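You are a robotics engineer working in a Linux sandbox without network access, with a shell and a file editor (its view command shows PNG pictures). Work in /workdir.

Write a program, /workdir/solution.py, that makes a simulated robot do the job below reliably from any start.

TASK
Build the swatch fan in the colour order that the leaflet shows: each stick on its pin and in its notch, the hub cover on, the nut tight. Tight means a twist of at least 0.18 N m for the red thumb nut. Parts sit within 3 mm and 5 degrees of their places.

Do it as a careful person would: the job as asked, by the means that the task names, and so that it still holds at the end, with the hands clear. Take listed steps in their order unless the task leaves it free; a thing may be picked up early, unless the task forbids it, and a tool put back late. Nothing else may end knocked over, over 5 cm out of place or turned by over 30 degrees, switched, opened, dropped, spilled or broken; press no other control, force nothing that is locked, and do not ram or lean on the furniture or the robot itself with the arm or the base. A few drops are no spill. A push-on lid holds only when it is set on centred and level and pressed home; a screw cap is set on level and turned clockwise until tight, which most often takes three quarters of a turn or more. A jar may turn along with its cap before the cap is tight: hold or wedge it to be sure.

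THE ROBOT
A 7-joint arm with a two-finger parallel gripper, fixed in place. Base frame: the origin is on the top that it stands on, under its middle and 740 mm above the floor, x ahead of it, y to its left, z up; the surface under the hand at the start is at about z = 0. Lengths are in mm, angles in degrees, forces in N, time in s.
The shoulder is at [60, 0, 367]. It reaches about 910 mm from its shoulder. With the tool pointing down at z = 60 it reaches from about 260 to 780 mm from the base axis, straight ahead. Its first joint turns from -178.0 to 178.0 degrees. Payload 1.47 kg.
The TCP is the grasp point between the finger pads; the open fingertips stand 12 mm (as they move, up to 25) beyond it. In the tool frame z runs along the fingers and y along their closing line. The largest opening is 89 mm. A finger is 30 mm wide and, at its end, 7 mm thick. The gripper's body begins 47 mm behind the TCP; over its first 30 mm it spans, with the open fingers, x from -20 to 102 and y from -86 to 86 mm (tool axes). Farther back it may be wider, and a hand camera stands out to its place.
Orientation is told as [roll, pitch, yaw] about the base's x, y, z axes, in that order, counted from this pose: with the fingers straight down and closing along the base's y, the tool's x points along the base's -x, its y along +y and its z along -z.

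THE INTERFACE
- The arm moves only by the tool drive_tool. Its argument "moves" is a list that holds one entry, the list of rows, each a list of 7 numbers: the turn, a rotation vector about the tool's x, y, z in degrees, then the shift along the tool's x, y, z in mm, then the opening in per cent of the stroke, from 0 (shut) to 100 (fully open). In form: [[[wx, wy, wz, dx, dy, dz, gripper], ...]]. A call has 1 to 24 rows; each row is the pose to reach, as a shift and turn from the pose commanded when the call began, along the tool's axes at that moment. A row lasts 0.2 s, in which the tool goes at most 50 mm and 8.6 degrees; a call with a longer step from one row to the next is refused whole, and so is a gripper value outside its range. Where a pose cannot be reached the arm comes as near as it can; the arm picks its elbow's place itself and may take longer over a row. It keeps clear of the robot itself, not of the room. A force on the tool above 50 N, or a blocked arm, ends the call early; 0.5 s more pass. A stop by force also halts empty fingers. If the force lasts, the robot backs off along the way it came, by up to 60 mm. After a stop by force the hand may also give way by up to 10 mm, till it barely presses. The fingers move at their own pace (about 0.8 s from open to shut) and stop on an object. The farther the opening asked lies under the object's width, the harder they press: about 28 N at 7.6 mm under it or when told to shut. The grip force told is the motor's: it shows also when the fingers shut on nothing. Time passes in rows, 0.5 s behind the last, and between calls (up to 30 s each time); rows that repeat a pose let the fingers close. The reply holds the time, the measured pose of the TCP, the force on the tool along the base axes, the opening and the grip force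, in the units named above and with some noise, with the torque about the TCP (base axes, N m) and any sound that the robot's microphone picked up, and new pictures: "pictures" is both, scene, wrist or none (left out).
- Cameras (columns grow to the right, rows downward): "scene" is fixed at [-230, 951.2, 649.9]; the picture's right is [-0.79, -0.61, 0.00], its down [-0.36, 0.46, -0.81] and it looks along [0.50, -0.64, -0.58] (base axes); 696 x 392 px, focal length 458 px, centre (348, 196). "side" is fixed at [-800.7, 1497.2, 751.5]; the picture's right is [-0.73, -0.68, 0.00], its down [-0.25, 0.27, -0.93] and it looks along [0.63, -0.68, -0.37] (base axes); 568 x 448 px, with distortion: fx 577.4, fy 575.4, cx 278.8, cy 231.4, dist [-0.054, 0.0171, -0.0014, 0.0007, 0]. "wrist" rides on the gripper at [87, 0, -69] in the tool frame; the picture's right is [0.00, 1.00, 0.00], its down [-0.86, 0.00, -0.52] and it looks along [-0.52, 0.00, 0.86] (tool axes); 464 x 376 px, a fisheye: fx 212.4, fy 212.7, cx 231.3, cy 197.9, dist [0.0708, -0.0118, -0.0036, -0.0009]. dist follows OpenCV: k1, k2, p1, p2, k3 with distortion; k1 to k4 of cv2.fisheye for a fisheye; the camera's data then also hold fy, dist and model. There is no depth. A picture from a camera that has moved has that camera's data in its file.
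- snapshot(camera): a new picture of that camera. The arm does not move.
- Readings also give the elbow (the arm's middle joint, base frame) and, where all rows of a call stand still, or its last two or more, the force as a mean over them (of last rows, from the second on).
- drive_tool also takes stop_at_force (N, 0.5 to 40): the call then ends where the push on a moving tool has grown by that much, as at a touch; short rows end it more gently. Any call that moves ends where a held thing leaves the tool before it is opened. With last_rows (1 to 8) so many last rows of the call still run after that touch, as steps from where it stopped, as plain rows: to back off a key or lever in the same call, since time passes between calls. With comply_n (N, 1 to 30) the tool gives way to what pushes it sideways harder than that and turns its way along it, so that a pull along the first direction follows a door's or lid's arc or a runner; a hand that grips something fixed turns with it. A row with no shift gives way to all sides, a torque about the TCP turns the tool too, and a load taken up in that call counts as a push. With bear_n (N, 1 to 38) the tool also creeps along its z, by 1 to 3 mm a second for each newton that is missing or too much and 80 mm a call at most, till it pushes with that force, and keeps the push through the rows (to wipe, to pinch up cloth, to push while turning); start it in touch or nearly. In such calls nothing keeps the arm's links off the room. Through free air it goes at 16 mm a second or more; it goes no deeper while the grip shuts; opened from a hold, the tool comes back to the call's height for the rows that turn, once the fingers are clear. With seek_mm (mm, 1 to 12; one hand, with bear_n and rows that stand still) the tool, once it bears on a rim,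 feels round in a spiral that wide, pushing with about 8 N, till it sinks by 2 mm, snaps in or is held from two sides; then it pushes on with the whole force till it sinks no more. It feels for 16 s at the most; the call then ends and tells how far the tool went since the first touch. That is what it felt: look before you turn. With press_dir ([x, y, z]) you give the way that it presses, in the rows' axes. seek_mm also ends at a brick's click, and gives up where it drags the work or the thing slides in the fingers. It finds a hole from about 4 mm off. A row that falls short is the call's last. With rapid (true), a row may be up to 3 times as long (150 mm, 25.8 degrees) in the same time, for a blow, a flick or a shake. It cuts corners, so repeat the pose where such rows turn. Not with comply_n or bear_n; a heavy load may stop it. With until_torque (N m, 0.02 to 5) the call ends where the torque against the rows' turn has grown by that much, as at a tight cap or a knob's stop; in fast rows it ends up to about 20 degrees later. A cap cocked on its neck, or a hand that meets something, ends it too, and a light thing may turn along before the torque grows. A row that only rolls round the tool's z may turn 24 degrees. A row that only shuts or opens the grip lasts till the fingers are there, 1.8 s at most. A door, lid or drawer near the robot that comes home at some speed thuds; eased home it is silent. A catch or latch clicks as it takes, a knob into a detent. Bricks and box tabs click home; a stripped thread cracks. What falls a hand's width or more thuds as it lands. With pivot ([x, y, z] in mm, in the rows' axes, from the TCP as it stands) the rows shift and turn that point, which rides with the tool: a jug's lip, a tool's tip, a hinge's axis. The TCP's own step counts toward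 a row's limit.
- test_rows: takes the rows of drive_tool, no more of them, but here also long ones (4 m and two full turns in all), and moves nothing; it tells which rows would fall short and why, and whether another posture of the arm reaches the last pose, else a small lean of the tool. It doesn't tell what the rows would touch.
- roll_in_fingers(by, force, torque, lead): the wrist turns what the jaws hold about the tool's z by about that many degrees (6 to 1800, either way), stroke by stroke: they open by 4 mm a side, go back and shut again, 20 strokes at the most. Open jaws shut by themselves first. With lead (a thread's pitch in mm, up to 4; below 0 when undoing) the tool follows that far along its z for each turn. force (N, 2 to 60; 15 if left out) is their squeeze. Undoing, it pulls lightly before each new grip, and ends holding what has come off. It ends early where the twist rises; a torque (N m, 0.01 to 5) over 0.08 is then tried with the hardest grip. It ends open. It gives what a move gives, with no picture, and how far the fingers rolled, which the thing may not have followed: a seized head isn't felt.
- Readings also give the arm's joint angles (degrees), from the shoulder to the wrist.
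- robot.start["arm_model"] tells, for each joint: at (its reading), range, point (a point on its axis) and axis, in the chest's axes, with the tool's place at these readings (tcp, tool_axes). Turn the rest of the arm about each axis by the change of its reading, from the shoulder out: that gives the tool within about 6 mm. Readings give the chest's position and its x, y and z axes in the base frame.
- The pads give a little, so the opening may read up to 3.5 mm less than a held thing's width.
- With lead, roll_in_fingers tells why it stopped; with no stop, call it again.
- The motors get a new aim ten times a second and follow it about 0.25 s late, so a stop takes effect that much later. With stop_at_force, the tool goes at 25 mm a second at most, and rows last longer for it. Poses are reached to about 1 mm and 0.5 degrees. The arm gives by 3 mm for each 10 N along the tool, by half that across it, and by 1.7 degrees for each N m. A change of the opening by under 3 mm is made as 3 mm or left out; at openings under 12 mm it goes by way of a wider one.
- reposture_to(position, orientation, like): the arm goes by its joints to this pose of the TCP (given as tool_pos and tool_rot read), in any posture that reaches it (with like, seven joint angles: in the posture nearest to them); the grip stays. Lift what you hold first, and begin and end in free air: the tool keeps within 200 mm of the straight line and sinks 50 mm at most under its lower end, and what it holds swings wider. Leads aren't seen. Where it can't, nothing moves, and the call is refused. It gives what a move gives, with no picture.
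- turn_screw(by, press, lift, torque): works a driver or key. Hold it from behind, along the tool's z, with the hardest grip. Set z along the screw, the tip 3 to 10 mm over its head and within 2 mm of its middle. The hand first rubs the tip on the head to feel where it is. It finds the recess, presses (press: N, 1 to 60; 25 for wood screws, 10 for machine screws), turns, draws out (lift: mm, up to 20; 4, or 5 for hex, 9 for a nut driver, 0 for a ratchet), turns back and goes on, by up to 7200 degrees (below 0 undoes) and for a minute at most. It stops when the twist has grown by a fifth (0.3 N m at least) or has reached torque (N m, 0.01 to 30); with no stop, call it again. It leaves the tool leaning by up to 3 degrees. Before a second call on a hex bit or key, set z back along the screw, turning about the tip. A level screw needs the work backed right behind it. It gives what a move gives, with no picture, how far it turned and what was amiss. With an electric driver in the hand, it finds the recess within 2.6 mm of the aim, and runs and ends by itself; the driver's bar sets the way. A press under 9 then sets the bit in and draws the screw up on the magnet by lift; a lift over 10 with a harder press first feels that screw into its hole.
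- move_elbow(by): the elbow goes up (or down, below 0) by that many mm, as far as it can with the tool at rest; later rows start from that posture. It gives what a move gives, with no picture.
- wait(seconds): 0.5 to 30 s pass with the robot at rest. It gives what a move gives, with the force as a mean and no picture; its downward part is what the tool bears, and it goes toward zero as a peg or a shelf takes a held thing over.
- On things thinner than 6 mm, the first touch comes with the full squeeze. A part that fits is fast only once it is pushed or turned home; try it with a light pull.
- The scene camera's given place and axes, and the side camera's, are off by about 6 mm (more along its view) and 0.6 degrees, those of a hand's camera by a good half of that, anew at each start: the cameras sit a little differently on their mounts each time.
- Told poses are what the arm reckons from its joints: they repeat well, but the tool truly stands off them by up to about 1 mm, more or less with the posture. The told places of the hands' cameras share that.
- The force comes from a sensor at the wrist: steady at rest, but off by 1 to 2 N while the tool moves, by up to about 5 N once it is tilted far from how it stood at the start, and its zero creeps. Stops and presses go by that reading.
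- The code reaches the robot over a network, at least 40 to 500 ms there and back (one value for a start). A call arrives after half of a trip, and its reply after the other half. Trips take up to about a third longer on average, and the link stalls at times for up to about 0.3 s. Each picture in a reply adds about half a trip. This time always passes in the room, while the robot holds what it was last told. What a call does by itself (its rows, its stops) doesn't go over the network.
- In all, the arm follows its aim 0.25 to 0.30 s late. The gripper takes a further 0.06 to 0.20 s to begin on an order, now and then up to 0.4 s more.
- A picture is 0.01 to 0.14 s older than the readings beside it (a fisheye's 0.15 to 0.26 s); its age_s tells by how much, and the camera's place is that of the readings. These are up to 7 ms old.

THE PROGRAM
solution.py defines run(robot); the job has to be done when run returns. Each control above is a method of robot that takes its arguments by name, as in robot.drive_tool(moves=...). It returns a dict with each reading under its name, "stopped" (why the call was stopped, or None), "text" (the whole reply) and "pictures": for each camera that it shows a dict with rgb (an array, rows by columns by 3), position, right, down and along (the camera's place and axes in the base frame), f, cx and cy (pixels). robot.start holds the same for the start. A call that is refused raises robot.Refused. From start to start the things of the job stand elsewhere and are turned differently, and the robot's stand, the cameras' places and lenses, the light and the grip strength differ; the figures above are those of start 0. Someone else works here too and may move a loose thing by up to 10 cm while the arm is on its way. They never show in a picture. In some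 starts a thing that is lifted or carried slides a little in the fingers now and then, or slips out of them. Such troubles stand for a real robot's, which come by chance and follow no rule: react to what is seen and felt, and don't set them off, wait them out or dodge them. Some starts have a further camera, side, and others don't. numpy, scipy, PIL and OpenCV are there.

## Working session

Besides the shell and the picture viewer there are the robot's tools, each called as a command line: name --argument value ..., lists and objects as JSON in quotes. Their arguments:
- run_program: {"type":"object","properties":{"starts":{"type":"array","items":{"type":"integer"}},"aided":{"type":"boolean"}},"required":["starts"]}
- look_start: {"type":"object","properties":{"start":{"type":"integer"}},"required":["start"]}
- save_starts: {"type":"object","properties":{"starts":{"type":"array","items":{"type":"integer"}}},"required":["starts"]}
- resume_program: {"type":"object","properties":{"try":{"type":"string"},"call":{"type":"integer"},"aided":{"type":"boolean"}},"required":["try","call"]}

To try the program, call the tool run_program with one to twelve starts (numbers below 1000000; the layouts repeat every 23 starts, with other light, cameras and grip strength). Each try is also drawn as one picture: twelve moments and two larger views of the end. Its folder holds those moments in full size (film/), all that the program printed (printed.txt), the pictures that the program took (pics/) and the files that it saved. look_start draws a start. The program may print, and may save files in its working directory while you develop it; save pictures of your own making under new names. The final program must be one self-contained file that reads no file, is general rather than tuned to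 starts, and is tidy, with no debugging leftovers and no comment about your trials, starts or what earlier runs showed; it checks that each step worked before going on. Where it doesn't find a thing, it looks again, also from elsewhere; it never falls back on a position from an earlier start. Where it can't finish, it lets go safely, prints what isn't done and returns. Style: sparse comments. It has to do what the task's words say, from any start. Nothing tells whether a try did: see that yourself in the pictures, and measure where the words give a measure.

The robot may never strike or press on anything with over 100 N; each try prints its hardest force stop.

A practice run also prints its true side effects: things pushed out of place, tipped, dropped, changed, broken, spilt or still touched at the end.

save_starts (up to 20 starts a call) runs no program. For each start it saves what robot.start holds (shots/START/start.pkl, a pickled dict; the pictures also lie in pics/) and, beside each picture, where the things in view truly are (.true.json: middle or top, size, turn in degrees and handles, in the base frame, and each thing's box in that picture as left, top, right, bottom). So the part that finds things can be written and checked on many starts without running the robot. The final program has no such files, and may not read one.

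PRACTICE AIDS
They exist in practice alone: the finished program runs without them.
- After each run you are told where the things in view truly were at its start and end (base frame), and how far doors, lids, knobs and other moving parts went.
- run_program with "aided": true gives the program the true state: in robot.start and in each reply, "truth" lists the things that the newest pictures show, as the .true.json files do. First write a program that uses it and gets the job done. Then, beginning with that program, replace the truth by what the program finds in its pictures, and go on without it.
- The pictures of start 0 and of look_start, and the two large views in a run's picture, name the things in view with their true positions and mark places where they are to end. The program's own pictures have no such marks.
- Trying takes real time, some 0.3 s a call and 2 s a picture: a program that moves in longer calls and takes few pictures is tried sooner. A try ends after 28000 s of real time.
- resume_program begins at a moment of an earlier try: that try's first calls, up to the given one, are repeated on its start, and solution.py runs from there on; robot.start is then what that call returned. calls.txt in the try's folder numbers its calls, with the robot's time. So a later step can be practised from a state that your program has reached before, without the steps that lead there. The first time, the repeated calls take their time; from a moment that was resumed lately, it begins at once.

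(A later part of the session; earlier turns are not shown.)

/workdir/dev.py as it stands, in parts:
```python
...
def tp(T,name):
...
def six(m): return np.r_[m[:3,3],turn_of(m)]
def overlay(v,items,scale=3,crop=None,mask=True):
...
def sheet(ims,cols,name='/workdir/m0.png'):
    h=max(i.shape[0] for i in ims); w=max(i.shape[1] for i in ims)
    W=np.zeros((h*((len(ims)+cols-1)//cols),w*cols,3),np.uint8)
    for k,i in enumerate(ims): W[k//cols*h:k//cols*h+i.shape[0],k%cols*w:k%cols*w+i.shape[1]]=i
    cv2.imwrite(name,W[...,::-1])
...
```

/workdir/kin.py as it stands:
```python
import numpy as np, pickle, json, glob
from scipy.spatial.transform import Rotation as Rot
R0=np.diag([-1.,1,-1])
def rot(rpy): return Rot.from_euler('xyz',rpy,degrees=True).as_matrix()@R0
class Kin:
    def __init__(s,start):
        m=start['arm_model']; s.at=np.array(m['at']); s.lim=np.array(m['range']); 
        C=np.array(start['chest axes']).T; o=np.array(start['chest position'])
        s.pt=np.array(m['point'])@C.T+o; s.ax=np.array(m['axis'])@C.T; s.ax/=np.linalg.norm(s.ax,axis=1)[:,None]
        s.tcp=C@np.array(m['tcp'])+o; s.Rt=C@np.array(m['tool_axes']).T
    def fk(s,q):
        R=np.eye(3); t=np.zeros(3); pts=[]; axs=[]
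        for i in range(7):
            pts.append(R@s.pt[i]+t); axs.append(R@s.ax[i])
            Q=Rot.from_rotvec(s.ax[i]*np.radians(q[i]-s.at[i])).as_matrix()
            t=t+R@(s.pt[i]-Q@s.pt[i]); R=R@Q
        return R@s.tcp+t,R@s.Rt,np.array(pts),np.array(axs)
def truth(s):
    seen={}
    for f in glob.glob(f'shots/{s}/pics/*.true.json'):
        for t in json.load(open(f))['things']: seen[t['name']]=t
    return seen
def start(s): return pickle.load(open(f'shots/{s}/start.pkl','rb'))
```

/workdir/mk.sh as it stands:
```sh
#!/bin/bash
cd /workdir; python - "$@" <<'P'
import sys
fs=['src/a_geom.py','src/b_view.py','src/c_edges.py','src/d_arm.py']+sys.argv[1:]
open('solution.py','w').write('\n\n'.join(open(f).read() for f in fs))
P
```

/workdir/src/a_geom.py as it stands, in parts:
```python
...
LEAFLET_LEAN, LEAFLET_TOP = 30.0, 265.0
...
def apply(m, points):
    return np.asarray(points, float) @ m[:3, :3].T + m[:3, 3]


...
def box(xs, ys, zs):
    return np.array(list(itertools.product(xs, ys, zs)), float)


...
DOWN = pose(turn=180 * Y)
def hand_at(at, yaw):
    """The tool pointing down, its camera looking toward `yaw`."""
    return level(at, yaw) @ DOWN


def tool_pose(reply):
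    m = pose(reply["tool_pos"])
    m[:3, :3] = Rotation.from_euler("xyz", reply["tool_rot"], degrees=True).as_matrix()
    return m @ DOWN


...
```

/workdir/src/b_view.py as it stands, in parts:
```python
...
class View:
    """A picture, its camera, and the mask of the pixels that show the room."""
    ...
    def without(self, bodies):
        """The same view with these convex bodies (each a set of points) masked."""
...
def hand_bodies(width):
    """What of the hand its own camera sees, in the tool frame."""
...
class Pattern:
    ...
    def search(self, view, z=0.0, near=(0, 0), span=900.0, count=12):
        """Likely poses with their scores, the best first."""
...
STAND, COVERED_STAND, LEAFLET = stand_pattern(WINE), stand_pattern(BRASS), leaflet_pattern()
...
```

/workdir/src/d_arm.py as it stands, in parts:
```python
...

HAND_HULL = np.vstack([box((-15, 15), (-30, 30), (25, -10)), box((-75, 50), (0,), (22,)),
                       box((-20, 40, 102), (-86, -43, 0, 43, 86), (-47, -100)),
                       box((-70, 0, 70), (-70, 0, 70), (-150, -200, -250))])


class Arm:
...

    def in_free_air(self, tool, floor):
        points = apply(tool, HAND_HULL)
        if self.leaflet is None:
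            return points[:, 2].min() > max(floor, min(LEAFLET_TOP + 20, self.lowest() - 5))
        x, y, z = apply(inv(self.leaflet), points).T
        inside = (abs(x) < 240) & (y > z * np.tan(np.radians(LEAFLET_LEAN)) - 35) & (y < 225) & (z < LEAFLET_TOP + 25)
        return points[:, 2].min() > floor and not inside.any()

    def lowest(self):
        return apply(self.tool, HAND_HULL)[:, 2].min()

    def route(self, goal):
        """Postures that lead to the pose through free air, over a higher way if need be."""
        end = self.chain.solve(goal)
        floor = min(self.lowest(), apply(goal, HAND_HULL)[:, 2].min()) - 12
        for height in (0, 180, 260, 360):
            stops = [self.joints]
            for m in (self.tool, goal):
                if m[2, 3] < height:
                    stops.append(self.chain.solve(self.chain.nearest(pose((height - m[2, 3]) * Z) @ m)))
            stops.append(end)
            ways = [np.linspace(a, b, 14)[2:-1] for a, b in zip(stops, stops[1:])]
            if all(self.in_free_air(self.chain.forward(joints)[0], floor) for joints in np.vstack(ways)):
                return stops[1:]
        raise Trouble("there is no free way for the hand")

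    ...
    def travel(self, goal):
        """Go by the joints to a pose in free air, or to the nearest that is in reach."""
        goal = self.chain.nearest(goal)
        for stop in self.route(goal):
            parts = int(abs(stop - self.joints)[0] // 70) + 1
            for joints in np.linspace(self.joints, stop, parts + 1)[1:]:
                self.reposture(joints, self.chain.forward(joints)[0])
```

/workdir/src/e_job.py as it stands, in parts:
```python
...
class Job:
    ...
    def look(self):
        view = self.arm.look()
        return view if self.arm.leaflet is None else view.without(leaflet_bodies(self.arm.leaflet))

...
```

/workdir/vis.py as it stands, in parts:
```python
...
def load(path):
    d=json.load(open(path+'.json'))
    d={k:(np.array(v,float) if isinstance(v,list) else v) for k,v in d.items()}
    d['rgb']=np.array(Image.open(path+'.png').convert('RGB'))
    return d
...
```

```bash
cd /workdir; cat src/e_job.py; cat dev.py
```

```text
# ---------------------------------------------------------------- the parts

class Part:
    """A loose thing: how it looks, how it is held, and where it was last seen."""
    place = None
    colour = None
    play = (3.0, 0.7, 2.5, 1.5, 4.0, 0.7)

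    def spot(self, view, near, span):
        """Its pose, if the picture shows it beyond doubt."""
        best = Fit(None, 0.68, None)
        for z in self.levels:
            for score, place in self.pattern.search(view, z, near, span)[:3]:
                if score < self.least_score or norm((place - view.pose)[:3, 3]) > 370:
                    continue
                if self.colour and colour_of(view, place) != self.colour:
                    continue
                fit = self.edges.fit([view], place, self.spread, self.hold)
                best = fit if fit.share > best.share else best
            if best.share > 0.88:
                break
        return best.place


class Stick(Part):
    edges, bodies = stick_outline(), staticmethod(stick_bodies)
    hold, tips, width, release = np.array([43.0, 0, 2]), -5.5, 11.0, 17.0
    levels, least_score, spread = (RAIL_TOP, 2.0, HUB_TOP + 2), 0.7, (3, 3, 3, 1.5, 3, 3)

    def __init__(self, colour):
        self.name, self.colour, self.pattern = f"{colour} stick", colour, stick_pattern(colour)


class Cover(Part):
    name, pattern, edges, bodies = "hub cover", cover_pattern(), cover_outline(), staticmethod(cover_bodies)
    hold, tips, width, release = 10 * Z, 5.5, 2 * BOSS_RADIUS, 40.0
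    levels, least_score, spread = (TRAY_FLOOR, HUB_TOP + STICK_THICK), 0.4, (4, 4, 4, 2, 2, 0)


class Nut(Part):
    name, pattern, edges, bodies = "thumb nut", nut_pattern(), nut_outline(), staticmethod(nut_bodies)
    hold, tips, width, release = 8 * Z, 3.0, 2 * NUT_RADIUS, 35.0
    levels, least_score, spread = (TRAY_FLOOR, BASE_TOP, STUD_TOP - 6), 0.55, (3, 3, 4, 1, 1, 0)


def likeliest(hits, alike):
    """The places of these (score, place) hits, those that most others bear out first, none twice."""
    support = [sum(score for score, other in hits if alike(place, other)) for _, place in hits]
    ranked = []
    for i in np.lexsort(([-score for score, _ in hits], np.negative(support))):
        if not any(alike(hits[i][1], other) for _, other in ranked):
            ranked.append((support[i], hits[i][1]))
    return ranked


def same_place(a, b):
    return norm((a - b)[:2, 3]) < 45 and abs(wrap(yaw_of(a) - yaw_of(b))) < 15


def same_rack(a, b):
    along, across, _ = abs((inv(a) @ b)[:3, 3])
    return along < 25 and across < 150 and abs(wrap(yaw_of(a) - yaw_of(b))) < 12


def flat(place):
    return level(place[:3, 3], yaw_of(place))


def lifted(place, height):
    return pose(height * Z) @ place


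# ---------------------------------------------------------------- the job

class Job:
    def __init__(self, robot):
        self.robot, self.arm = robot, Arm(robot)
        self.sticks = {colour: Stick(colour) for colour in COLOURS}
        self.cover, self.nut = Cover(), Nut()
        self.parts = [*self.sticks.values(), self.cover, self.nut]
        self.stand, self.trays = None, []
        self.seats = {}
        self.held = None
        self.views = [self.arm.view(p) if name == "wrist" else View(p) for name, p in robot.start["pictures"].items()]

    # ---- looking

    def azimuth(self, at):
        return bearing(at - self.arm.chain.foot)

    def look(self):
        view = self.arm.look()
        return view if self.arm.leaflet is None else view.without(leaflet_bodies(self.arm.leaflet))

    def look_from(self, at, height, yaw):
        self.arm.travel(hand_at((at[0], at[1], height), yaw))
        return self.look()

    def glance_round(self):
        """New pictures from the fixed cameras."""
        for name in self.robot.start["pictures"]:
            if name != "wrist":
                self.views.append(View(self.robot.snapshot(camera=name)["pictures"][name]))

    def far_and_wide(self, pattern, confirm):
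        """Find a big thing from high up: where the pictures hint at it, then all round."""
        arm, tried = self.arm, []
        facing = self.azimuth(arm.tool[:3, 3])
        for turn in (0, 50, -50, 100, -100, 150, -150):
            hits = [(score - 0.5, place) for view in self.views for score, place in pattern.search(view)[:2] if score > 0.55]
            for _, place in likeliest(hits, same_place)[:2]:
                if norm(place[:2, 3] - arm.chain.foot[:2]) < 780 and not any(same_place(place, old) for old in tried):
                    tried.append(place)
                    found = confirm(place)
                    if found is not None:
                        return found
            azimuth = wrap(facing + turn)
            self.glance_round()
            self.views.append(self.look_from(arm.chain.foot + 380 * heading(azimuth), HIGH, azimuth + 25))
        return None

    def spot_stand(self, view, near, span=160):
        """The stand's pose in this picture, or None."""
        spread = (3, 3, 1.5, 0.2, 0.2, 2) if self.stand is not None else (5, 5, 6, 0.6, 0.6, 3)

        def fit_at(place):
            built = [body for part, seat in self.seats.items() for body in part.bodies(place @ seat)]
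            return STAND_EDGES.fit([view.without(built)], level((*place[:2, 3], 0), yaw_of(place)), spread)

        best = fit_at(near)
        if best.share < 0.7:
            pattern = COVERED_STAND if self.cover in self.seats else STAND
            for _, place in pattern.search(view, 0, near[:3, 3], span)[:4]:
                for turn in (0, 18, -18):
                    best = max(best, fit_at(place @ level(0 * Z, turn)), key=lambda fit: fit.share)
        return fit_at(best.place).place if best.share > 0.55 else None

    def find_stand(self):
        def confirm(place):
            at = place[:3, 3]
            self.views.append(self.look_from(at, HIGH, self.azimuth(at) + 300))
            return self.spot_stand(self.views[-1], place, 250)

        stand = self.far_and_wide(STAND, confirm)
        if stand is None:
            raise Trouble("the stand was not found")
        for turn in (180, 60):
            self.views.append(self.look_from(stand[:3, 3], HIGH, self.azimuth(stand[:3, 3]) + turn))
        return stand

    def read_leaflet(self):
        """The colour order, once two pictures agree on it."""
        arm, readings = self.arm, []

        def look_at(leaflet, spot):
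            arm.travel(leaflet @ hand_at(spot, 90))
            view = arm.look()
            for score, place in LEAFLET.search(view, 0, apply(leaflet, LEAFLET.eye), 150)[:1]:
                if score > 0.8:
                    arm.leaflet = place
                    readings.append(read_order(view, place))
                    return place
            return None

        if self.far_and_wide(LEAFLET, lambda place: look_at(place, (110, 20, HIGH))) is None:
            raise Trouble("the leaflet was not found")
        for spot in ((134, 10, 200), (134, 15, 160), (95, 10, 180), (170, 10, 180), (134, 40, 240), (134, -20, 130)):
            look_at(arm.leaflet, spot)
            if readings[-1] and readings.count(readings[-1]) > 1:
                return readings[-1]
        raise Trouble("the leaflet could not be read")

    def calibrate(self, stand):
        """Measure how the hand's camera sits, from pictures of the stand taken round it."""
        arm = self.arm
        for _ in range(3):
            at, views = stand[:3, 3], []
            for height, turn in ((130, 60), (130, 180), (130, 300), (260, 300), (260, 120)):
                views.append(self.look_from(at, height, self.azimuth(at) + turn))
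            places = [self.spot_stand(view, stand) for view in views]
            places = [place for place in places if place is not None]
            stand = places[-1] if places else self.find_stand()
            fit = STAND_EDGES.fit(views, level((*stand[:2, 3], 0), yaw_of(stand)), (10, 10, 0.7, 0.15, 0.15, 5),
                                  reaches=(12, 9, 6, 4, 3, 2, 2), mount=(4, 4, 4, 0.5, 0.5, 0.5))
            if len(places) > 3 and all(apart(p, stand)[0] < 22 for p in places) and fit.share > 0.65:
                arm.mount, self.stand = fit.shift, fit.place
                self.views += views
                for view in self.views:
                    view.pose = view.told @ fit.shift if view.fisheye else view.told
                return
        raise Trouble("the stand could not be measured")

    def take_stock(self, view, parts):
        for part in parts:
            if part.place is None:
                part.place = part.spot(view, apply(view.pose, 170 * Z), 300)

    def hunches(self, parts):
        """Where several pictures hint at these parts."""
        leaflet = leaflet_bodies(self.arm.leaflet)
        views, sticks, others = [view.without(leaflet) for view in self.views[-10:]], [], []
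        for part, view in itertools.product(parts, views):
            for score, place in part.pattern.search(view, part.levels[0], count=8)[:2]:
                if part.colour and score > 0.68 and colour_of(view, place) == part.colour:
                    sticks.append((score, place))
                elif not part.colour and score > 0.7:
                    others.append((score, place))
        ranked = likeliest(sticks, same_rack)[:4] + likeliest(others, same_place)[:4]
        return [place for support, place in sorted(ranked, key=lambda hunch: -hunch[0])
                if support > 1.3 and norm(place[:2, 3] - self.arm.chain.foot[:2]) < 850]

    def search_at(self, at, yaw, parts):
        try:
            self.views.append(self.look_from(at, MIDWAY, yaw))
        except (Trouble, self.robot.Refused):
            return
        self.take_stock(self.views[-1], parts)

    def search(self, parts, last=None):
        """Look for these parts: by hunch, then over all the places where work goes on."""
        def missing():
            return [part for part in parts if part.place is None]

        for sweep in range(2):
            for place in self.hunches(missing()):
                if missing():
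                    self.search_at(apply(place, 70 * X), yaw_of(place) + 180 * sweep, missing())
            hub = self.stand[:3, 3]
            spots = [hub] + [m[:3, 3] for m in self.trays] + [(m[:3, 3] + hub) / 2 for m in self.trays]
            spots += list(apply(self.stand, ring(170, 0, 4)))
            for at in ([] if last is None else [last[:3, 3]]) + spots:
                if missing():
                    self.search_at(at, self.azimuth(at) + 180 - 140 * sweep, missing())
            if not missing():
                return
            self.glance_round()
        raise Trouble("not found: " + ", ".join(part.name for part in missing()))

    def survey(self):
        """Find everything and return the sticks in the leaflet's order."""
        self.arm.rise(HIGH)
        stand = self.find_stand()
        order = self.read_leaflet()
        self.calibrate(stand)
        sticks = list(self.sticks.values())
        self.search(sticks)
        for stick in sticks:
            rack = [other.place for other in sticks if same_rack(stick.place, other.place)]
            middle = np.mean([place[:3, 3] for place in rack], 0)
            if len(rack) == 5 and norm(middle - stick.place[:3, 3]) < 10:
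                self.trays.append(level((*middle[:2], 0), yaw_of(stick.place)) @ pose(13 * X))
        for view in self.views[:-6:-1]:
            self.take_stock(view, [self.cover, self.nut])
        return [self.sticks[colour] for colour in order]

    # ---- picking

    def obstacles(self):
        """Points on what stands low on the table and could be in the fingers' way."""
        points = [apply(self.stand, np.vstack([arc(125, 0, 80, 0, 180), line((-125, -56, 0), (125, -56, 0), 50)]))]
        for tray in self.trays:
            points.append(apply(tray, np.vstack([frame(TRAY_LONG - 4, TRAY_WIDE - 4, 0, 60), line((-4, -82, 0), (-4, 82, 0), 40)])))
        return np.vstack(points)

    def grips(self, part):
        """Ways to take the part, as (yaw, shift along the fingers' width), the best first."""
        if part.colour:
            return [(yaw_of(part.place), 0.0)]
        at = part.place[:3, 3]
        far = norm(at[:2] - self.arm.chain.foot[:2]) > 480
        ways = []
        for turn, shift in itertools.product(range(-180, 180, 15), (0, -4, 4, -8, 8)):
            yaw = self.azimuth(at) + turn + (0 if far else 180)
            x, y, _ = abs(apply(inv(level(at, yaw) @ pose(shift * X)), self.obstacles())).T
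            room = np.maximum(x - 15, y - part.release / 2 - 7).min()
            if self.arm.in_free_air(hand_at(at + 30 * Z, yaw), -20):
                ways.append((30 * min(room, 3.5) - 3 * abs(shift) - abs(turn) / 6, yaw, shift))
        return [(yaw, shift) for _, yaw, shift in sorted(ways, reverse=True)]

    def grip_pose(self, part, yaw, shift):
        chain, hold = self.arm.chain, apply(part.place, part.hold)
        tcp = hold + shift * heading(yaw) + (part.tips - part.hold[2] + fingertip(part.width)) * Z
        for lean in chain.leans(hold):
            grip = chain.leaned(hand_at(tcp, yaw), lean, hold)
            if chain.solve(grip) is not None and chain.solve(lifted(grip, 25)) is not None:
                return grip
        raise Trouble(f"the {part.name} is out of reach")

    def close_in(self, part, choice):
        """Bring the camera over the part and see it there. Gives the picture and the way to grip."""
        for _ in range(4):
            if part.place is None:
                self.search([part])
            was, ways = part.place, self.grips(part)
            yaw, shift = ways[min(choice * 3, len(ways) - 1)]
            hold = apply(was, part.hold)
            over = hold + 57 * heading(yaw)
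            if norm(over[:2] - self.arm.chain.foot[:2]) < 215:
                over = self.arm.chain.foot + 215 * heading(self.azimuth(hold))
            view = self.look_from(over, max(OVER, hold[2] + 65), yaw)
            part.place = part.spot(view, apply(was, part.pattern.eye), 150)
            if part.place is None:
                self.search([part], was)
            elif norm((part.place - was)[:2, 3]) < 12 and abs(wrap(yaw_of(part.place) - yaw_of(was))) < 10:
                return view, yaw, shift
        raise Trouble(f"the {part.name} did not stay where it was seen")

    def pick(self, part, choice):
        arm = self.arm
        first, yaw, shift = self.close_in(part, choice)
        on_stand = part.colour and part.place[2, 3] > HUB_TOP - 3
        arm.opening = part.release + (8 if part.colour and not on_stand else 0)
        arm.go(lifted(self.grip_pose(part, yaw, shift), 24))
        fit = part.edges.fit([first, arm.look()], part.place, part.spread, part.hold)
        if fit.share < 0.62:
            raise Trouble(f"the {part.name} is not where it was")
        part.place = fit.place
        grip = self.grip_pose(part, yaw_of(fit.place) if part.colour else yaw, shift)
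        if not arm.move(grip, pace=2.5, stop_at_force=3):
            arm.move(lifted(arm.tool, 1.2))
            if arm.tool[2, 3] - grip[2, 3] > (8 if part.colour else 4):
                raise Trouble(f"the fingers met something beside the {part.name}")
        arm.grip(0)
        if abs(arm.width - part.width + 0.5) > 3.5:
            raise Trouble(f"the fingers missed the {part.name}")
        if not part.colour:
            part.place = part.place @ level(0 * Z, yaw - yaw_of(part.place))
        self.held = inv(arm.tool) @ part.place
        self.held[1, 3] -= apply(self.held, part.hold)[1]
        arm.rise(max(CARRY, arm.tool[2, 3] + 40))

    # ---- carrying and placing

    def holding(self, part):
        return self.held is not None and abs(self.arm.width - part.width + 0.5) < 4.5 and self.arm.opening == 0

    def size_up(self, part):
        """Measure the held part and the stand in one picture. Gives how far either had shifted."""
        arm, view = self.arm, self.look()
        if not self.holding(part):
            raise Trouble(f"the {part.name} has left the fingers")
        was = arm.tool @ self.held
        best = part.edges.fit([view], was, part.play, part.hold)
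        if best.share < 0.8:
            for along, down in itertools.product((0, -4, 4, -8, 8, -13, 13), (0, -5)):
                fit = part.edges.fit([view], was @ pose((along, 0, down)), part.play, part.hold)
                best = fit if fit.share > best.share + 0.05 else best
        now = best.place if best.share > 0.55 else was
        self.held = inv(arm.tool) @ now
        stand = self.spot_stand(view.without(part.bodies(now)), self.stand)
        if stand is None:
            return np.inf
        shifted, self.stand = max(apart(now, was)[0], *apart(stand, self.stand)), stand
        return shifted

    def aim(self, seat):
        """The tool's pose that brings the held part level onto this seat of the stand."""
        return self.stand @ seat @ inv(self.held)

    def bring_over(self, part, seat, gap):
        """Carry the held part to just above its seat, and make sure of both there."""
        arm = self.arm
        for attempt in range(4):
            over = self.aim(seat)
            over[:3, 3] = self.stand[:3, 3] + max(CARRY + 60 * attempt, over[2, 3] + gap + 15) * Z
            arm.travel(over)
            if self.size_up(part) < 25:
                for _ in range(3):
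                    arm.go(lifted(self.aim(seat), gap))
                    shifted = self.size_up(part)
                    if shifted < 3:
                        return
                    if shifted > 25:
                        break
                arm.rise(CARRY)
        raise Trouble("the stand is not to be seen")

    def lower(self, seat, start, force=3):
        """Feel down to the seat from `start` above it. Gives the height at which the part stopped."""
        arm, goal = self.arm, self.aim(seat)
        arm.go(lifted(goal, start))
        arm.move(lifted(goal, -3), pace=1.6, stop_at_force=force)
        return arm.tool[2, 3] - goal[2, 3]

    def let_go(self, part):
        arm = self.arm
        part.place, self.held = arm.tool @ self.held, None
        arm.grip(part.release)
        arm.move(arm.tool @ pose(-30 * Z), pace=10)

    def sits(self, part, seat, view):
        """Whether the picture shows the part in its seat."""
        others = [body for other, at in self.seats.items() if other is not part for body in other.bodies(self.stand @ at)]
        stand = self.spot_stand(view.without(part.bodies(self.stand @ seat)), self.stand)
        if stand is None:
            return False
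        self.stand = stand
        fit = part.edges.fit([view.without(others) if part.colour else view], stand @ seat, part.spread, part.hold)
        off = inv(stand @ seat) @ fit.place
        return fit.share > 0.65 and norm(off[:2, 3]) < 1.8 and abs(off[2, 3]) < 2.6 and norm(turn_of(off)[1:]) < 2.2

    def back_off(self, part):
        """Get clear after a step that failed, keeping the part if it is held."""
        if not self.holding(part):
            self.held = None
            if self.arm.opening < part.release:
                self.arm.grip(part.release)
        self.arm.rise(CARRY)

    def install(self, part, put):
        trouble = None
        for attempt in range(6):
            try:
                if self.held is None:
                    self.pick(part, attempt)
                return put()
            except (Trouble, self.robot.Refused) as error:
                trouble = error
                self.back_off(part)
        raise Trouble(f"the {part.name} is not in place ({trouble})")

    def put_stick(self, stick, k):
        seat = slot(k)
        self.bring_over(stick, seat, 12)
        self.lower(seat, 8)
        self.let_go(stick)
        if not self.sits(stick, seat, self.look()):
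            raise Trouble(f"the {stick.name} missed its pin or its notch")
        self.seats[stick] = seat
        self.arm.rise(CARRY)

    def put_cover(self):
        seat = level((HUB_TOP + STICK_THICK) * Z, -90)
        on_top = STUD_TOP - seat[2, 3]
        self.bring_over(self.cover, seat, on_top + 7)
        if self.lower(lifted(seat, on_top - 6), 10) > 0:
            raise Trouble("the cover's hole missed the stud")
        self.lower(seat, 8, force=5)
        self.let_go(self.cover)
        if not self.sits(self.cover, seat, self.look()):
            raise Trouble("the cover is not down on the sticks")
        self.seats[self.cover] = seat
        self.arm.rise(CARRY)

    def put_nut(self):
        yaw = self.azimuth(self.stand[:3, 3]) + 180 - yaw_of(self.stand)
        seat = level(STUD_TOP * Z, yaw)
        self.bring_over(self.nut, seat, 7)
        self.lower(seat, 4)

    def build(self):
        sticks = self.survey()
        for k, stick in enumerate(sticks):
            self.install(stick, lambda: self.put_stick(stick, k))
        self.install(self.cover, self.put_cover)
        self.install(self.nut, self.put_nut)


def run(robot):
    job = Job(robot)
    try:
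        job.build()
    except (Trouble, robot.Refused) as trouble:
        print("Not finished:", trouble)
import sys,time,pickle,json,glob,os
GAMMA=float(os.environ.get('GAMMA',2.2))
exec(''.join(open('/workdir/src/'+f).read() for f in ('a_geom.py','b_view.py','c_edges.py','d_arm.py')))
from kin import start,truth
import vis
np.set_printoptions(precision=2,suppress=True,linewidth=170)
def tp(T,name):
    t=T.get(name)
    if t is None: return None
    m=level([*t['centre'][:2],0],t['yaw'])
    if 'stand' in name: return m@pose([0,-34.5,0])
    if 'leaflet' in name: return m@pose([0,-97.2,0])
    if 'stick' in name: return m@pose([-57,0,0])
    if 'tray' in name: return m@pose(turn=90*Z)
    return m
CAM=np.eye(4); CAM[:3,:3]=Rotation.from_matrix(np.array([[0,1,0],[-.857,0,-.515],[-.515,0,.857]]).T).as_matrix(); CAM[:3,3]=(87,0,-69)
def lv(f,width=88.8,mount=np.eye(4)):
    v=View(vis.load(f[:-4] if f.endswith('.png') else f))
    if v.fisheye:
        v.pose=v.told@mount; v.tool=v.told@inv(CAM)
        v=v.without([apply(v.tool,b) for b in hand_bodies(width)])
    return v
def six(m): return np.r_[m[:3,3],turn_of(m)]
def overlay(v,items,scale=3,crop=None,mask=True):
    im=v.rgb.copy()
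    if mask: im[v.mask==0]=im[v.mask==0]*0.7+np.array([0,0,60])
    im=cv2.resize(im.clip(0,255).astype(np.uint8),None,fx=scale,fy=scale,interpolation=cv2.INTER_CUBIC)
    P=lambda uv:tuple(int(round(((c+.5)*scale-.5)*8)) for c in uv)
    for o,place in items:
        p,uv,n,ok,_=o.measure(v,v.pose,place,2)
        for a,b,k in zip(v.project(apply(place,p)),uv,ok):
            if k: cv2.line(im,P(a),P(b),(255,0,255),1,cv2.LINE_AA,3)
            cv2.circle(im,P(a),9,(0,255,0) if k else (255,0,0),-1,cv2.LINE_AA,3)
    if crop is not None:
        c,w,h=crop; u,vv=(v.project(np.array(c,float))*scale).astype(int); w*=scale;h*=scale
        im=np.pad(im,((h,h),(w,w),(0,0)))[max(0,vv+h-h//2):vv+h+h//2,max(0,u+w-w//2):u+w+w//2]
    return im
def sheet(ims,cols,name='/workdir/m0.png'):
    h=max(i.shape[0] for i in ims); w=max(i.shape[1] for i in ims)
    W=np.zeros((h*((len(ims)+cols-1)//cols),w*cols,3),np.uint8)
    for k,i in enumerate(ims): W[k//cols*h:k//cols*h+i.shape[0],k%cols*w:k%cols*w+i.shape[1]]=i
    cv2.imwrite(name,W[...,::-1])
def logviews(run):
    out=[]
    for tag,r,mount in pickle.load(open(glob.glob(f'/workdir/runs/{run}_*')[0]+'/log.pkl','rb')):
        v=View(r['pictures']['wrist']); v.pose=v.told@mount; v.tool=tool_pose(r); v.width=r['width']; v.tag=tag
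        v=v.without([apply(v.tool,b) for b in hand_bodies(r['width'])]); v.truth={t['name']:t for t in r.get('truth') or []}
        out.append(v)
    return out

STICKS={c:stick_pattern(c) for c in COLOURS}; COVER=cover_pattern(); NUT=nut_pattern()
STICK_EDGES=stick_outline(); COVER_EDGES=cover_outline(); NUT_EDGES=nut_outline()
def mk(st,k):
    v=View(st['pictures'][k])
    if k=='wrist': v=v.without([apply(tool_pose(st),b) for b in hand_bodies(st['width'])])
    return v
```

```bash
cd /workdir; ls runs/010_start16 runs/010_start16/pics; cat runs/010_start16/calls.txt; cat >> dev.py <<'E'
def log(run):
    d=glob.glob(f'/workdir/runs/{run}_*')[0]; out=[]
    with open(d+'/log.pkl','rb') as f:
        while True:
            try: tag,r,mount,stand,held=pickle.load(f)
            except EOFError: break
            v=View(r['pictures']['wrist']); v.pose=v.told@mount; v.tool=tool_pose(r); v.width=r['width']; v.tag=tag
            v=v.without([apply(v.tool,b) for b in hand_bodies(r['width'])]); v.truth={t['name']:t for t in r.get('truth') or []}
            v.stand,v.held,v.reply=stand,held,r
            out.append(v)
    return out
E
cat > t8.py <<'E'
from dev import *
V=log('010')
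for v in V: print(v.tag,six(v.tool@DOWN),v.reply['joint angles'])
v=V[-1]
print(v.truth.keys())
print(LEAFLET.search(v)[:1], tp(v.truth,[k for k in v.truth if 'leaflet' in k][0]))
sheet([overlay(v,[],2) for v in V],2)
E
python t8.py
```

```text
runs/010_start16:
calls.txt
film
film.png
log.pkl
pics
printed.txt
solution.py
trace.txt

runs/010_start16/pics:
000_scene.json
000_scene.png
000_side.json
000_side.png
000_wrist.json
000_wrist.png
003_wrist.json
003_wrist.png
006_wrist.json
006_wrist.png
008_wrist.json
008_wrist.png
012_wrist.json
012_wrist.png
1 1.2 s drive_tool
2 3.0 s reposture_to
3 4.2 s drive_tool
4 7.7 s reposture_to
5 8.8 s drive_tool
6 12.3 s reposture_to
7 13.5 s drive_tool
8 22.4 s reposture_to
9 23.5 s drive_tool
look_from [190.2  395.7  319.5    0.1    0.01  11.5 ] [69.3, -9.6, 2.3, 128.6, 0.5, 60.8, -120.1]
look_from [ 190.7  395.1  320.    -0.    -0.  -108.3] [67.7, -9.6, 3.8, 128.5, 0.8, 61.0, -0.6]
look_from [190.6  395.1  320.    -0.12   0.05 131.8 ] [73.9, -9.5, -2.1, 128.4, -0.5, 61.2, 120.3]
<lambda> [481.6 136.3 320.1   0.1   0.    2.5] [26.4, -4.5, -8.3, 123.1, -0.6, 61.4, -164.1]
dict_keys(['swatch stand', 'blue swatch stick', 'red swatch stick', 'black swatch stick', 'yellow swatch stick', 'pink swatch stick', 'hub cover', 'green swatch stick', 'brown swatch stick', 'orange swatch stick', 'purple swatch stick', 'teal swatch stick', 'red thumb nut', 'swatch fan leaflet', 'grey swatch tray'])
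[(0.9148698485237717, array([[  0.04,   1.  ,   0.  , 459.12],
       [ -1.  ,   0.04,   0.  , 240.9 ],
       [  0.  ,   0.  ,   1.  ,   0.  ],
       [  0.  ,   0.  ,   0.  ,   1.  ]]))] [[  0.03   1.     0.   461.86]
 [ -1.     0.03   0.   243.61]
 [  0.     0.     1.     0.  ]
 [  0.     0.     0.     1.  ]]
```

View /workdir/m0.png

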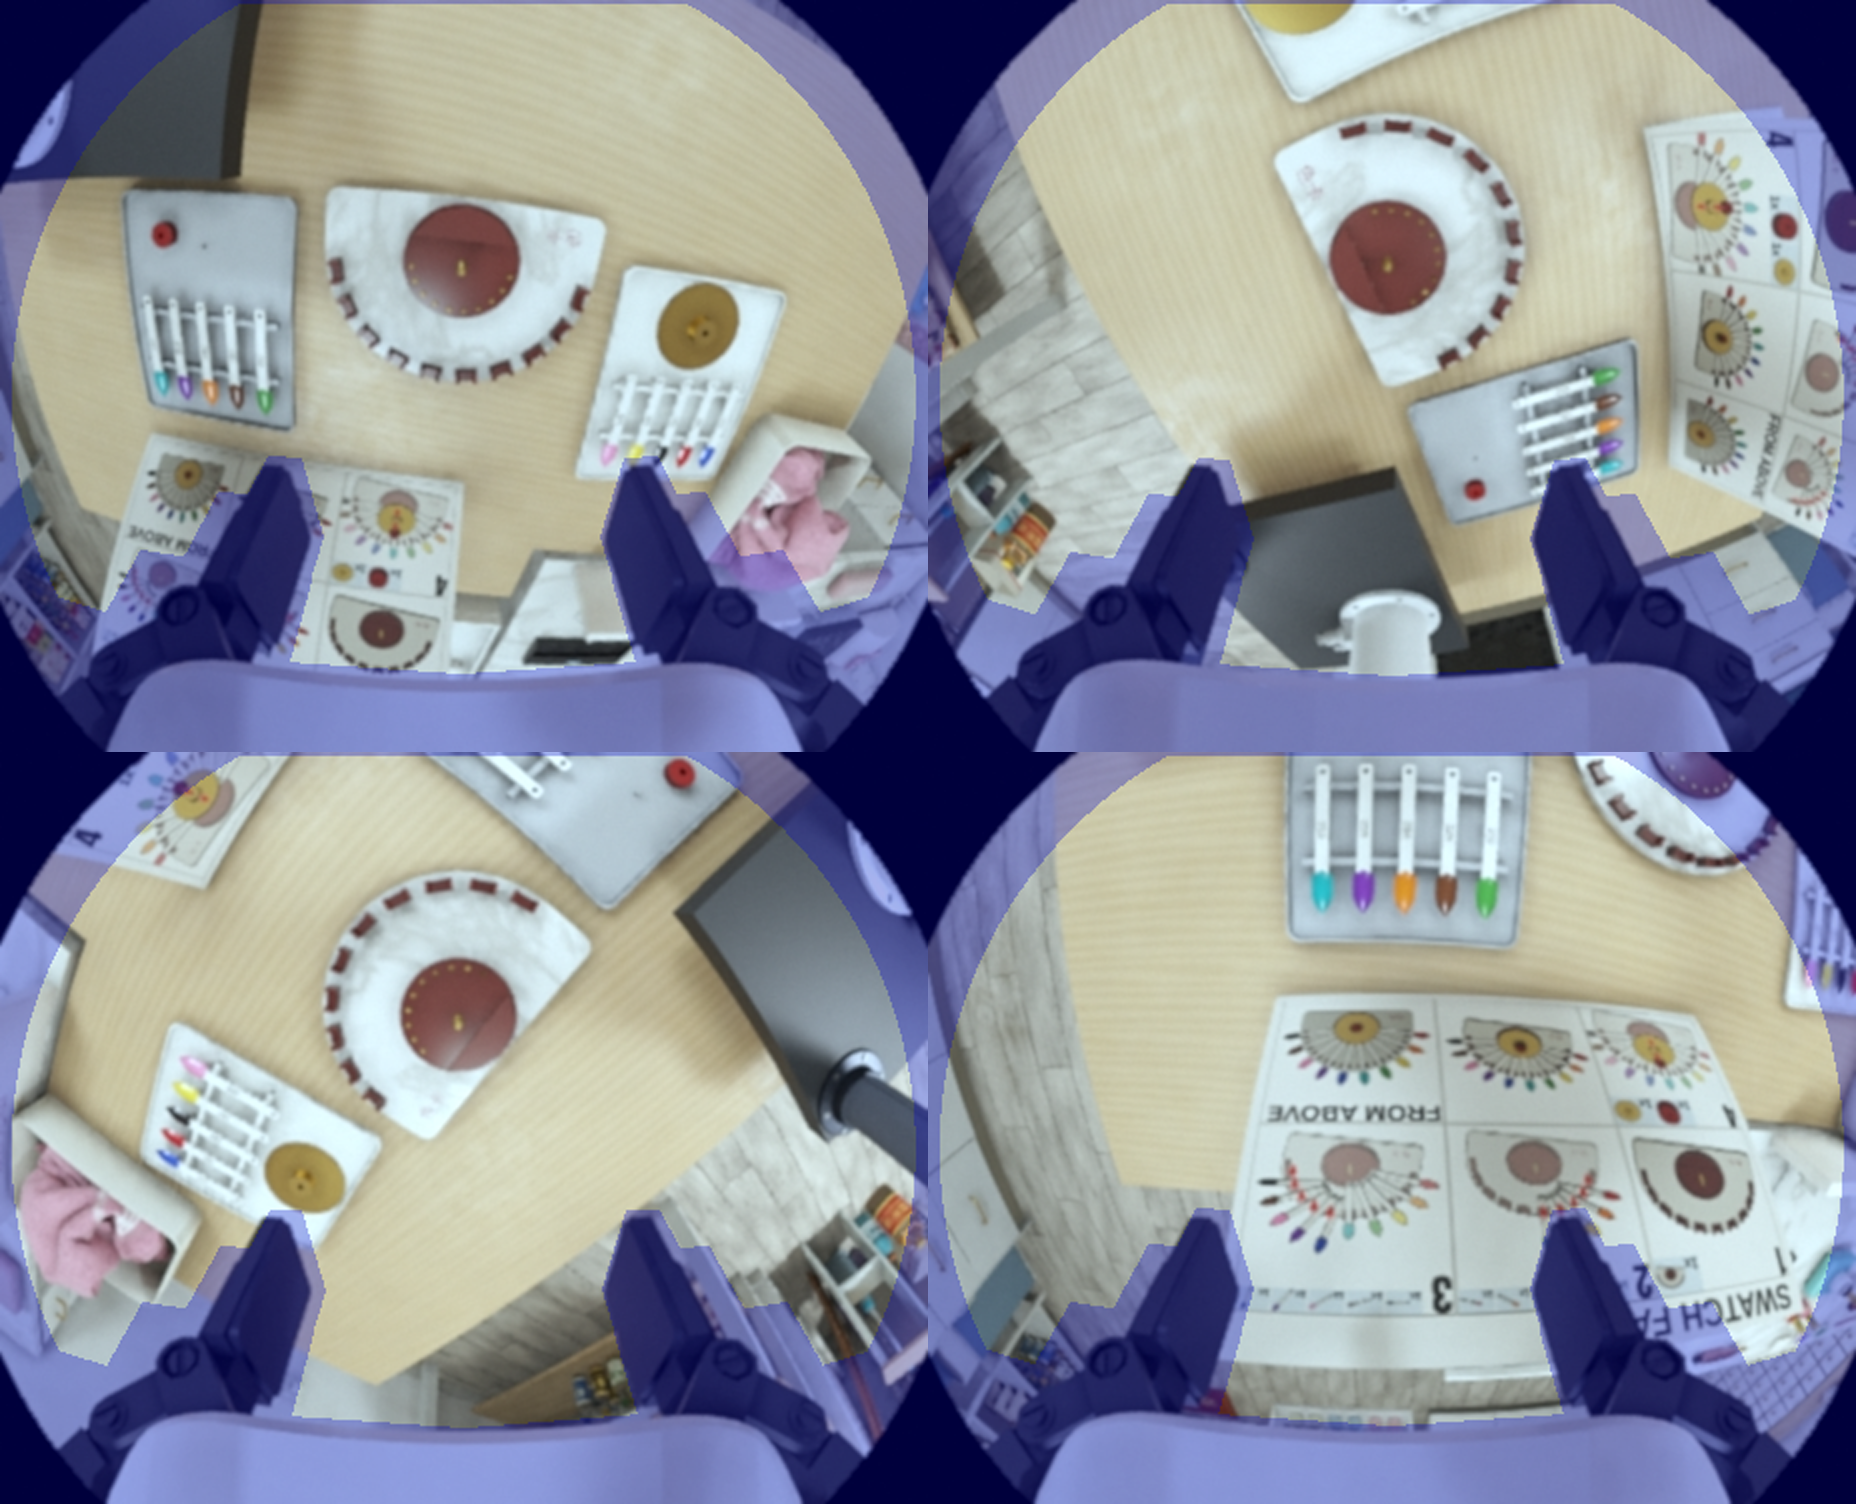

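```bash
cd /workdir; cat > t8.py <<'E'
from dev import *
for spot in ((134, 10, 200), (134, 15, 160), (95, 10, 180), (170, 10, 180), (134, 40, 240), (134, -20, 130),(134,0,200),(134,0,170)):
    x,y,z=apply(hand_at(spot,90),HAND_HULL).T
    inside=(abs(x) < 240) & (y > z * np.tan(np.radians(LEAFLET_LEAN)) - 35) & (y < 225) & (z < LEAFLET_TOP + 25)
    print(spot,HAND_HULL[inside].tolist())
E
python t8.py
```

```text
(134, 10, 200) [[-75.0, 0.0, 22.0]]
(134, 15, 160) [[-75.0, 0.0, 22.0]]
(95, 10, 180) [[-75.0, 0.0, 22.0]]
(170, 10, 180) [[-75.0, 0.0, 22.0]]
(134, 40, 240) [[-75.0, 0.0, 22.0]]
(134, -20, 130) [[-75.0, 0.0, 22.0]]
(134, 0, 200) [[-75.0, 0.0, 22.0]]
(134, 0, 170) [[-75.0, 0.0, 22.0]]
```

```bash
cd /workdir; python - <<'E'
import re
p='src/d_arm.py'; s=open(p).read()
s=s.replace('''HAND_HULL = np.vstack([box((-15, 15), (-30, 30), (25, -10)), box((-75, 50), (0,), (22,)),
                       box((-20, 40, 102), (-86, -43, 0, 43, 86), (-47, -100)),
                       box((-70, 0, 70), (-70, 0, 70), (-150, -200, -250))])
''','''HAND_HULL = np.vstack([box((-15, 15), (-30, 30), (25, -10)), box((-20, 40, 102), (-86, -43, 0, 43, 86), (-47, -100)),
                       box((-70, 0, 70), (-70, 0, 70), (-150, -200, -250))])
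LOADED_HULL = np.vstack([HAND_HULL, box((-75, 50), (0,), (22,))])
''')
s=s.replace('''    def in_free_air(self, tool, floor):
        points = apply(tool, HAND_HULL)
''','''    def hull(self, tool):
        return apply(tool, HAND_HULL if self.opening else LOADED_HULL)

    def in_free_air(self, tool, floor):
        points = self.hull(tool)
''')
s=s.replace("return apply(self.tool, HAND_HULL)[:, 2].min()","return self.hull(self.tool)[:, 2].min()")
s=s.replace("apply(goal, HAND_HULL)[:, 2].min()","self.hull(goal)[:, 2].min()")
open(p,'w').write(s)
p='src/e_job.py'; s=open(p).read()
s=s.replace('''            arm.travel(leaflet @ hand_at(spot, 90))
            view = arm.look()
''','''            try:
                arm.travel(leaflet @ hand_at(spot, 90))
            except (Trouble, self.robot.Refused):
                return None
            view = arm.look()
''')
open(p,'w').write(s)
E
./mk.sh src/e_job.py tail.py
```

```text
(no output)
```

run_program --starts '[16]' --aided true

```text
start 16: the program ran to its end; ended at 655 s after 364 calls; force stops 0; side effects: none; picture: runs/011_start16/film.png
truly, at the start (base frame, mm): swatch stand middle [226.0, 401.0, 27.0], turned -86.0 degrees; blue swatch stick middle [311.0, 738.0, 17.0], turned 8.0 degrees; red swatch stick middle [316.0, 705.0, 17.0], turned 8.0 degrees; black swatch stick middle [320.0, 671.0, 17.0], turned 8.0 degrees; yellow swatch stick middle [325.0, 637.0, 17.0], turned 8.0 degrees; pink swatch stick middle [329.0, 604.0, 17.0], turned 8.0 degrees; hub cover middle [203.0, 656.0, 12.0], turned -82.0 degrees; green swatch stick middle [332.0, 213.0, 17.0], turned 1.0 degrees; brown swatch stick middle [333.0, 179.0, 17.0], turned 1.0 degrees; orange swatch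 stick middle [333.0, 145.0, 17.0], turned 1.0 degrees; purple swatch stick middle [334.0, 111.0, 17.0], turned 1.0 degrees; teal swatch stick middle [334.0, 77.0, 17.0], turned 1.0 degrees; red thumb nut middle [204.0, 100.0, 11.0], turned 86.0 degrees; white swatch tray middle [277.0, 665.0, 9.0], turned -82.0 degrees; swatch fan leaflet middle [559.0, 247.0, 133.0], turned -88.0 degrees; grey swatch tray middle [290.0, 144.0, 9.0], turned -89.0 degrees
truly, at the end (base frame, mm): swatch stand middle [226.0, 401.0, 27.0], turned -86.0 degrees; blue swatch stick middle [293.0, 390.0, 25.0], turned -4.0 degrees; red swatch stick middle [200.0, 499.0, 25.0], turned 86.0 degrees; black swatch stick middle [216.0, 300.0, 25.0], turned -76.0 degrees; yellow swatch stick middle [257.0, 475.0, 25.0], turned 50.0 degrees; pink swatch stick middle [268.0, 332.0, 25.0], turned -41.0 degrees; hub cover middle [191.0, 398.0, 34.0], turned 150.0 degrees; green swatch stick middle [278.0, 451.0, 25.0], turned 32.0 degrees; brown swatch stick middle [245.0, 312.0, 25.0], turned -58.0 degrees; orange swatch stick middle [230.0, 492.0, 25.0], turned 68.0 degrees; purple swatch stick middle [285.0, 359.0, 25.0], turned -23.0 degrees; teal swatch stick middle [290.0, 421.0, 25.0], turned 14.0 degrees; red thumb nut middle [204.0, 100.0, 11.0], turned 86.0 degrees; grey swatch tray middle [290.0, 144.0, 9.0], turned -89.0 degrees; white swatch tray middle [277.0, 665.0, 9.0], turned -82.0 degrees; swatch fan leaflet middle [559.0, 247.0, 133.0], turned -88.0 degrees
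!! t=655.3 install: the hub cover is not in place (the cover is not down on the sticks)
Not finished: the hub cover is not in place (the cover is not down on the sticks)
```

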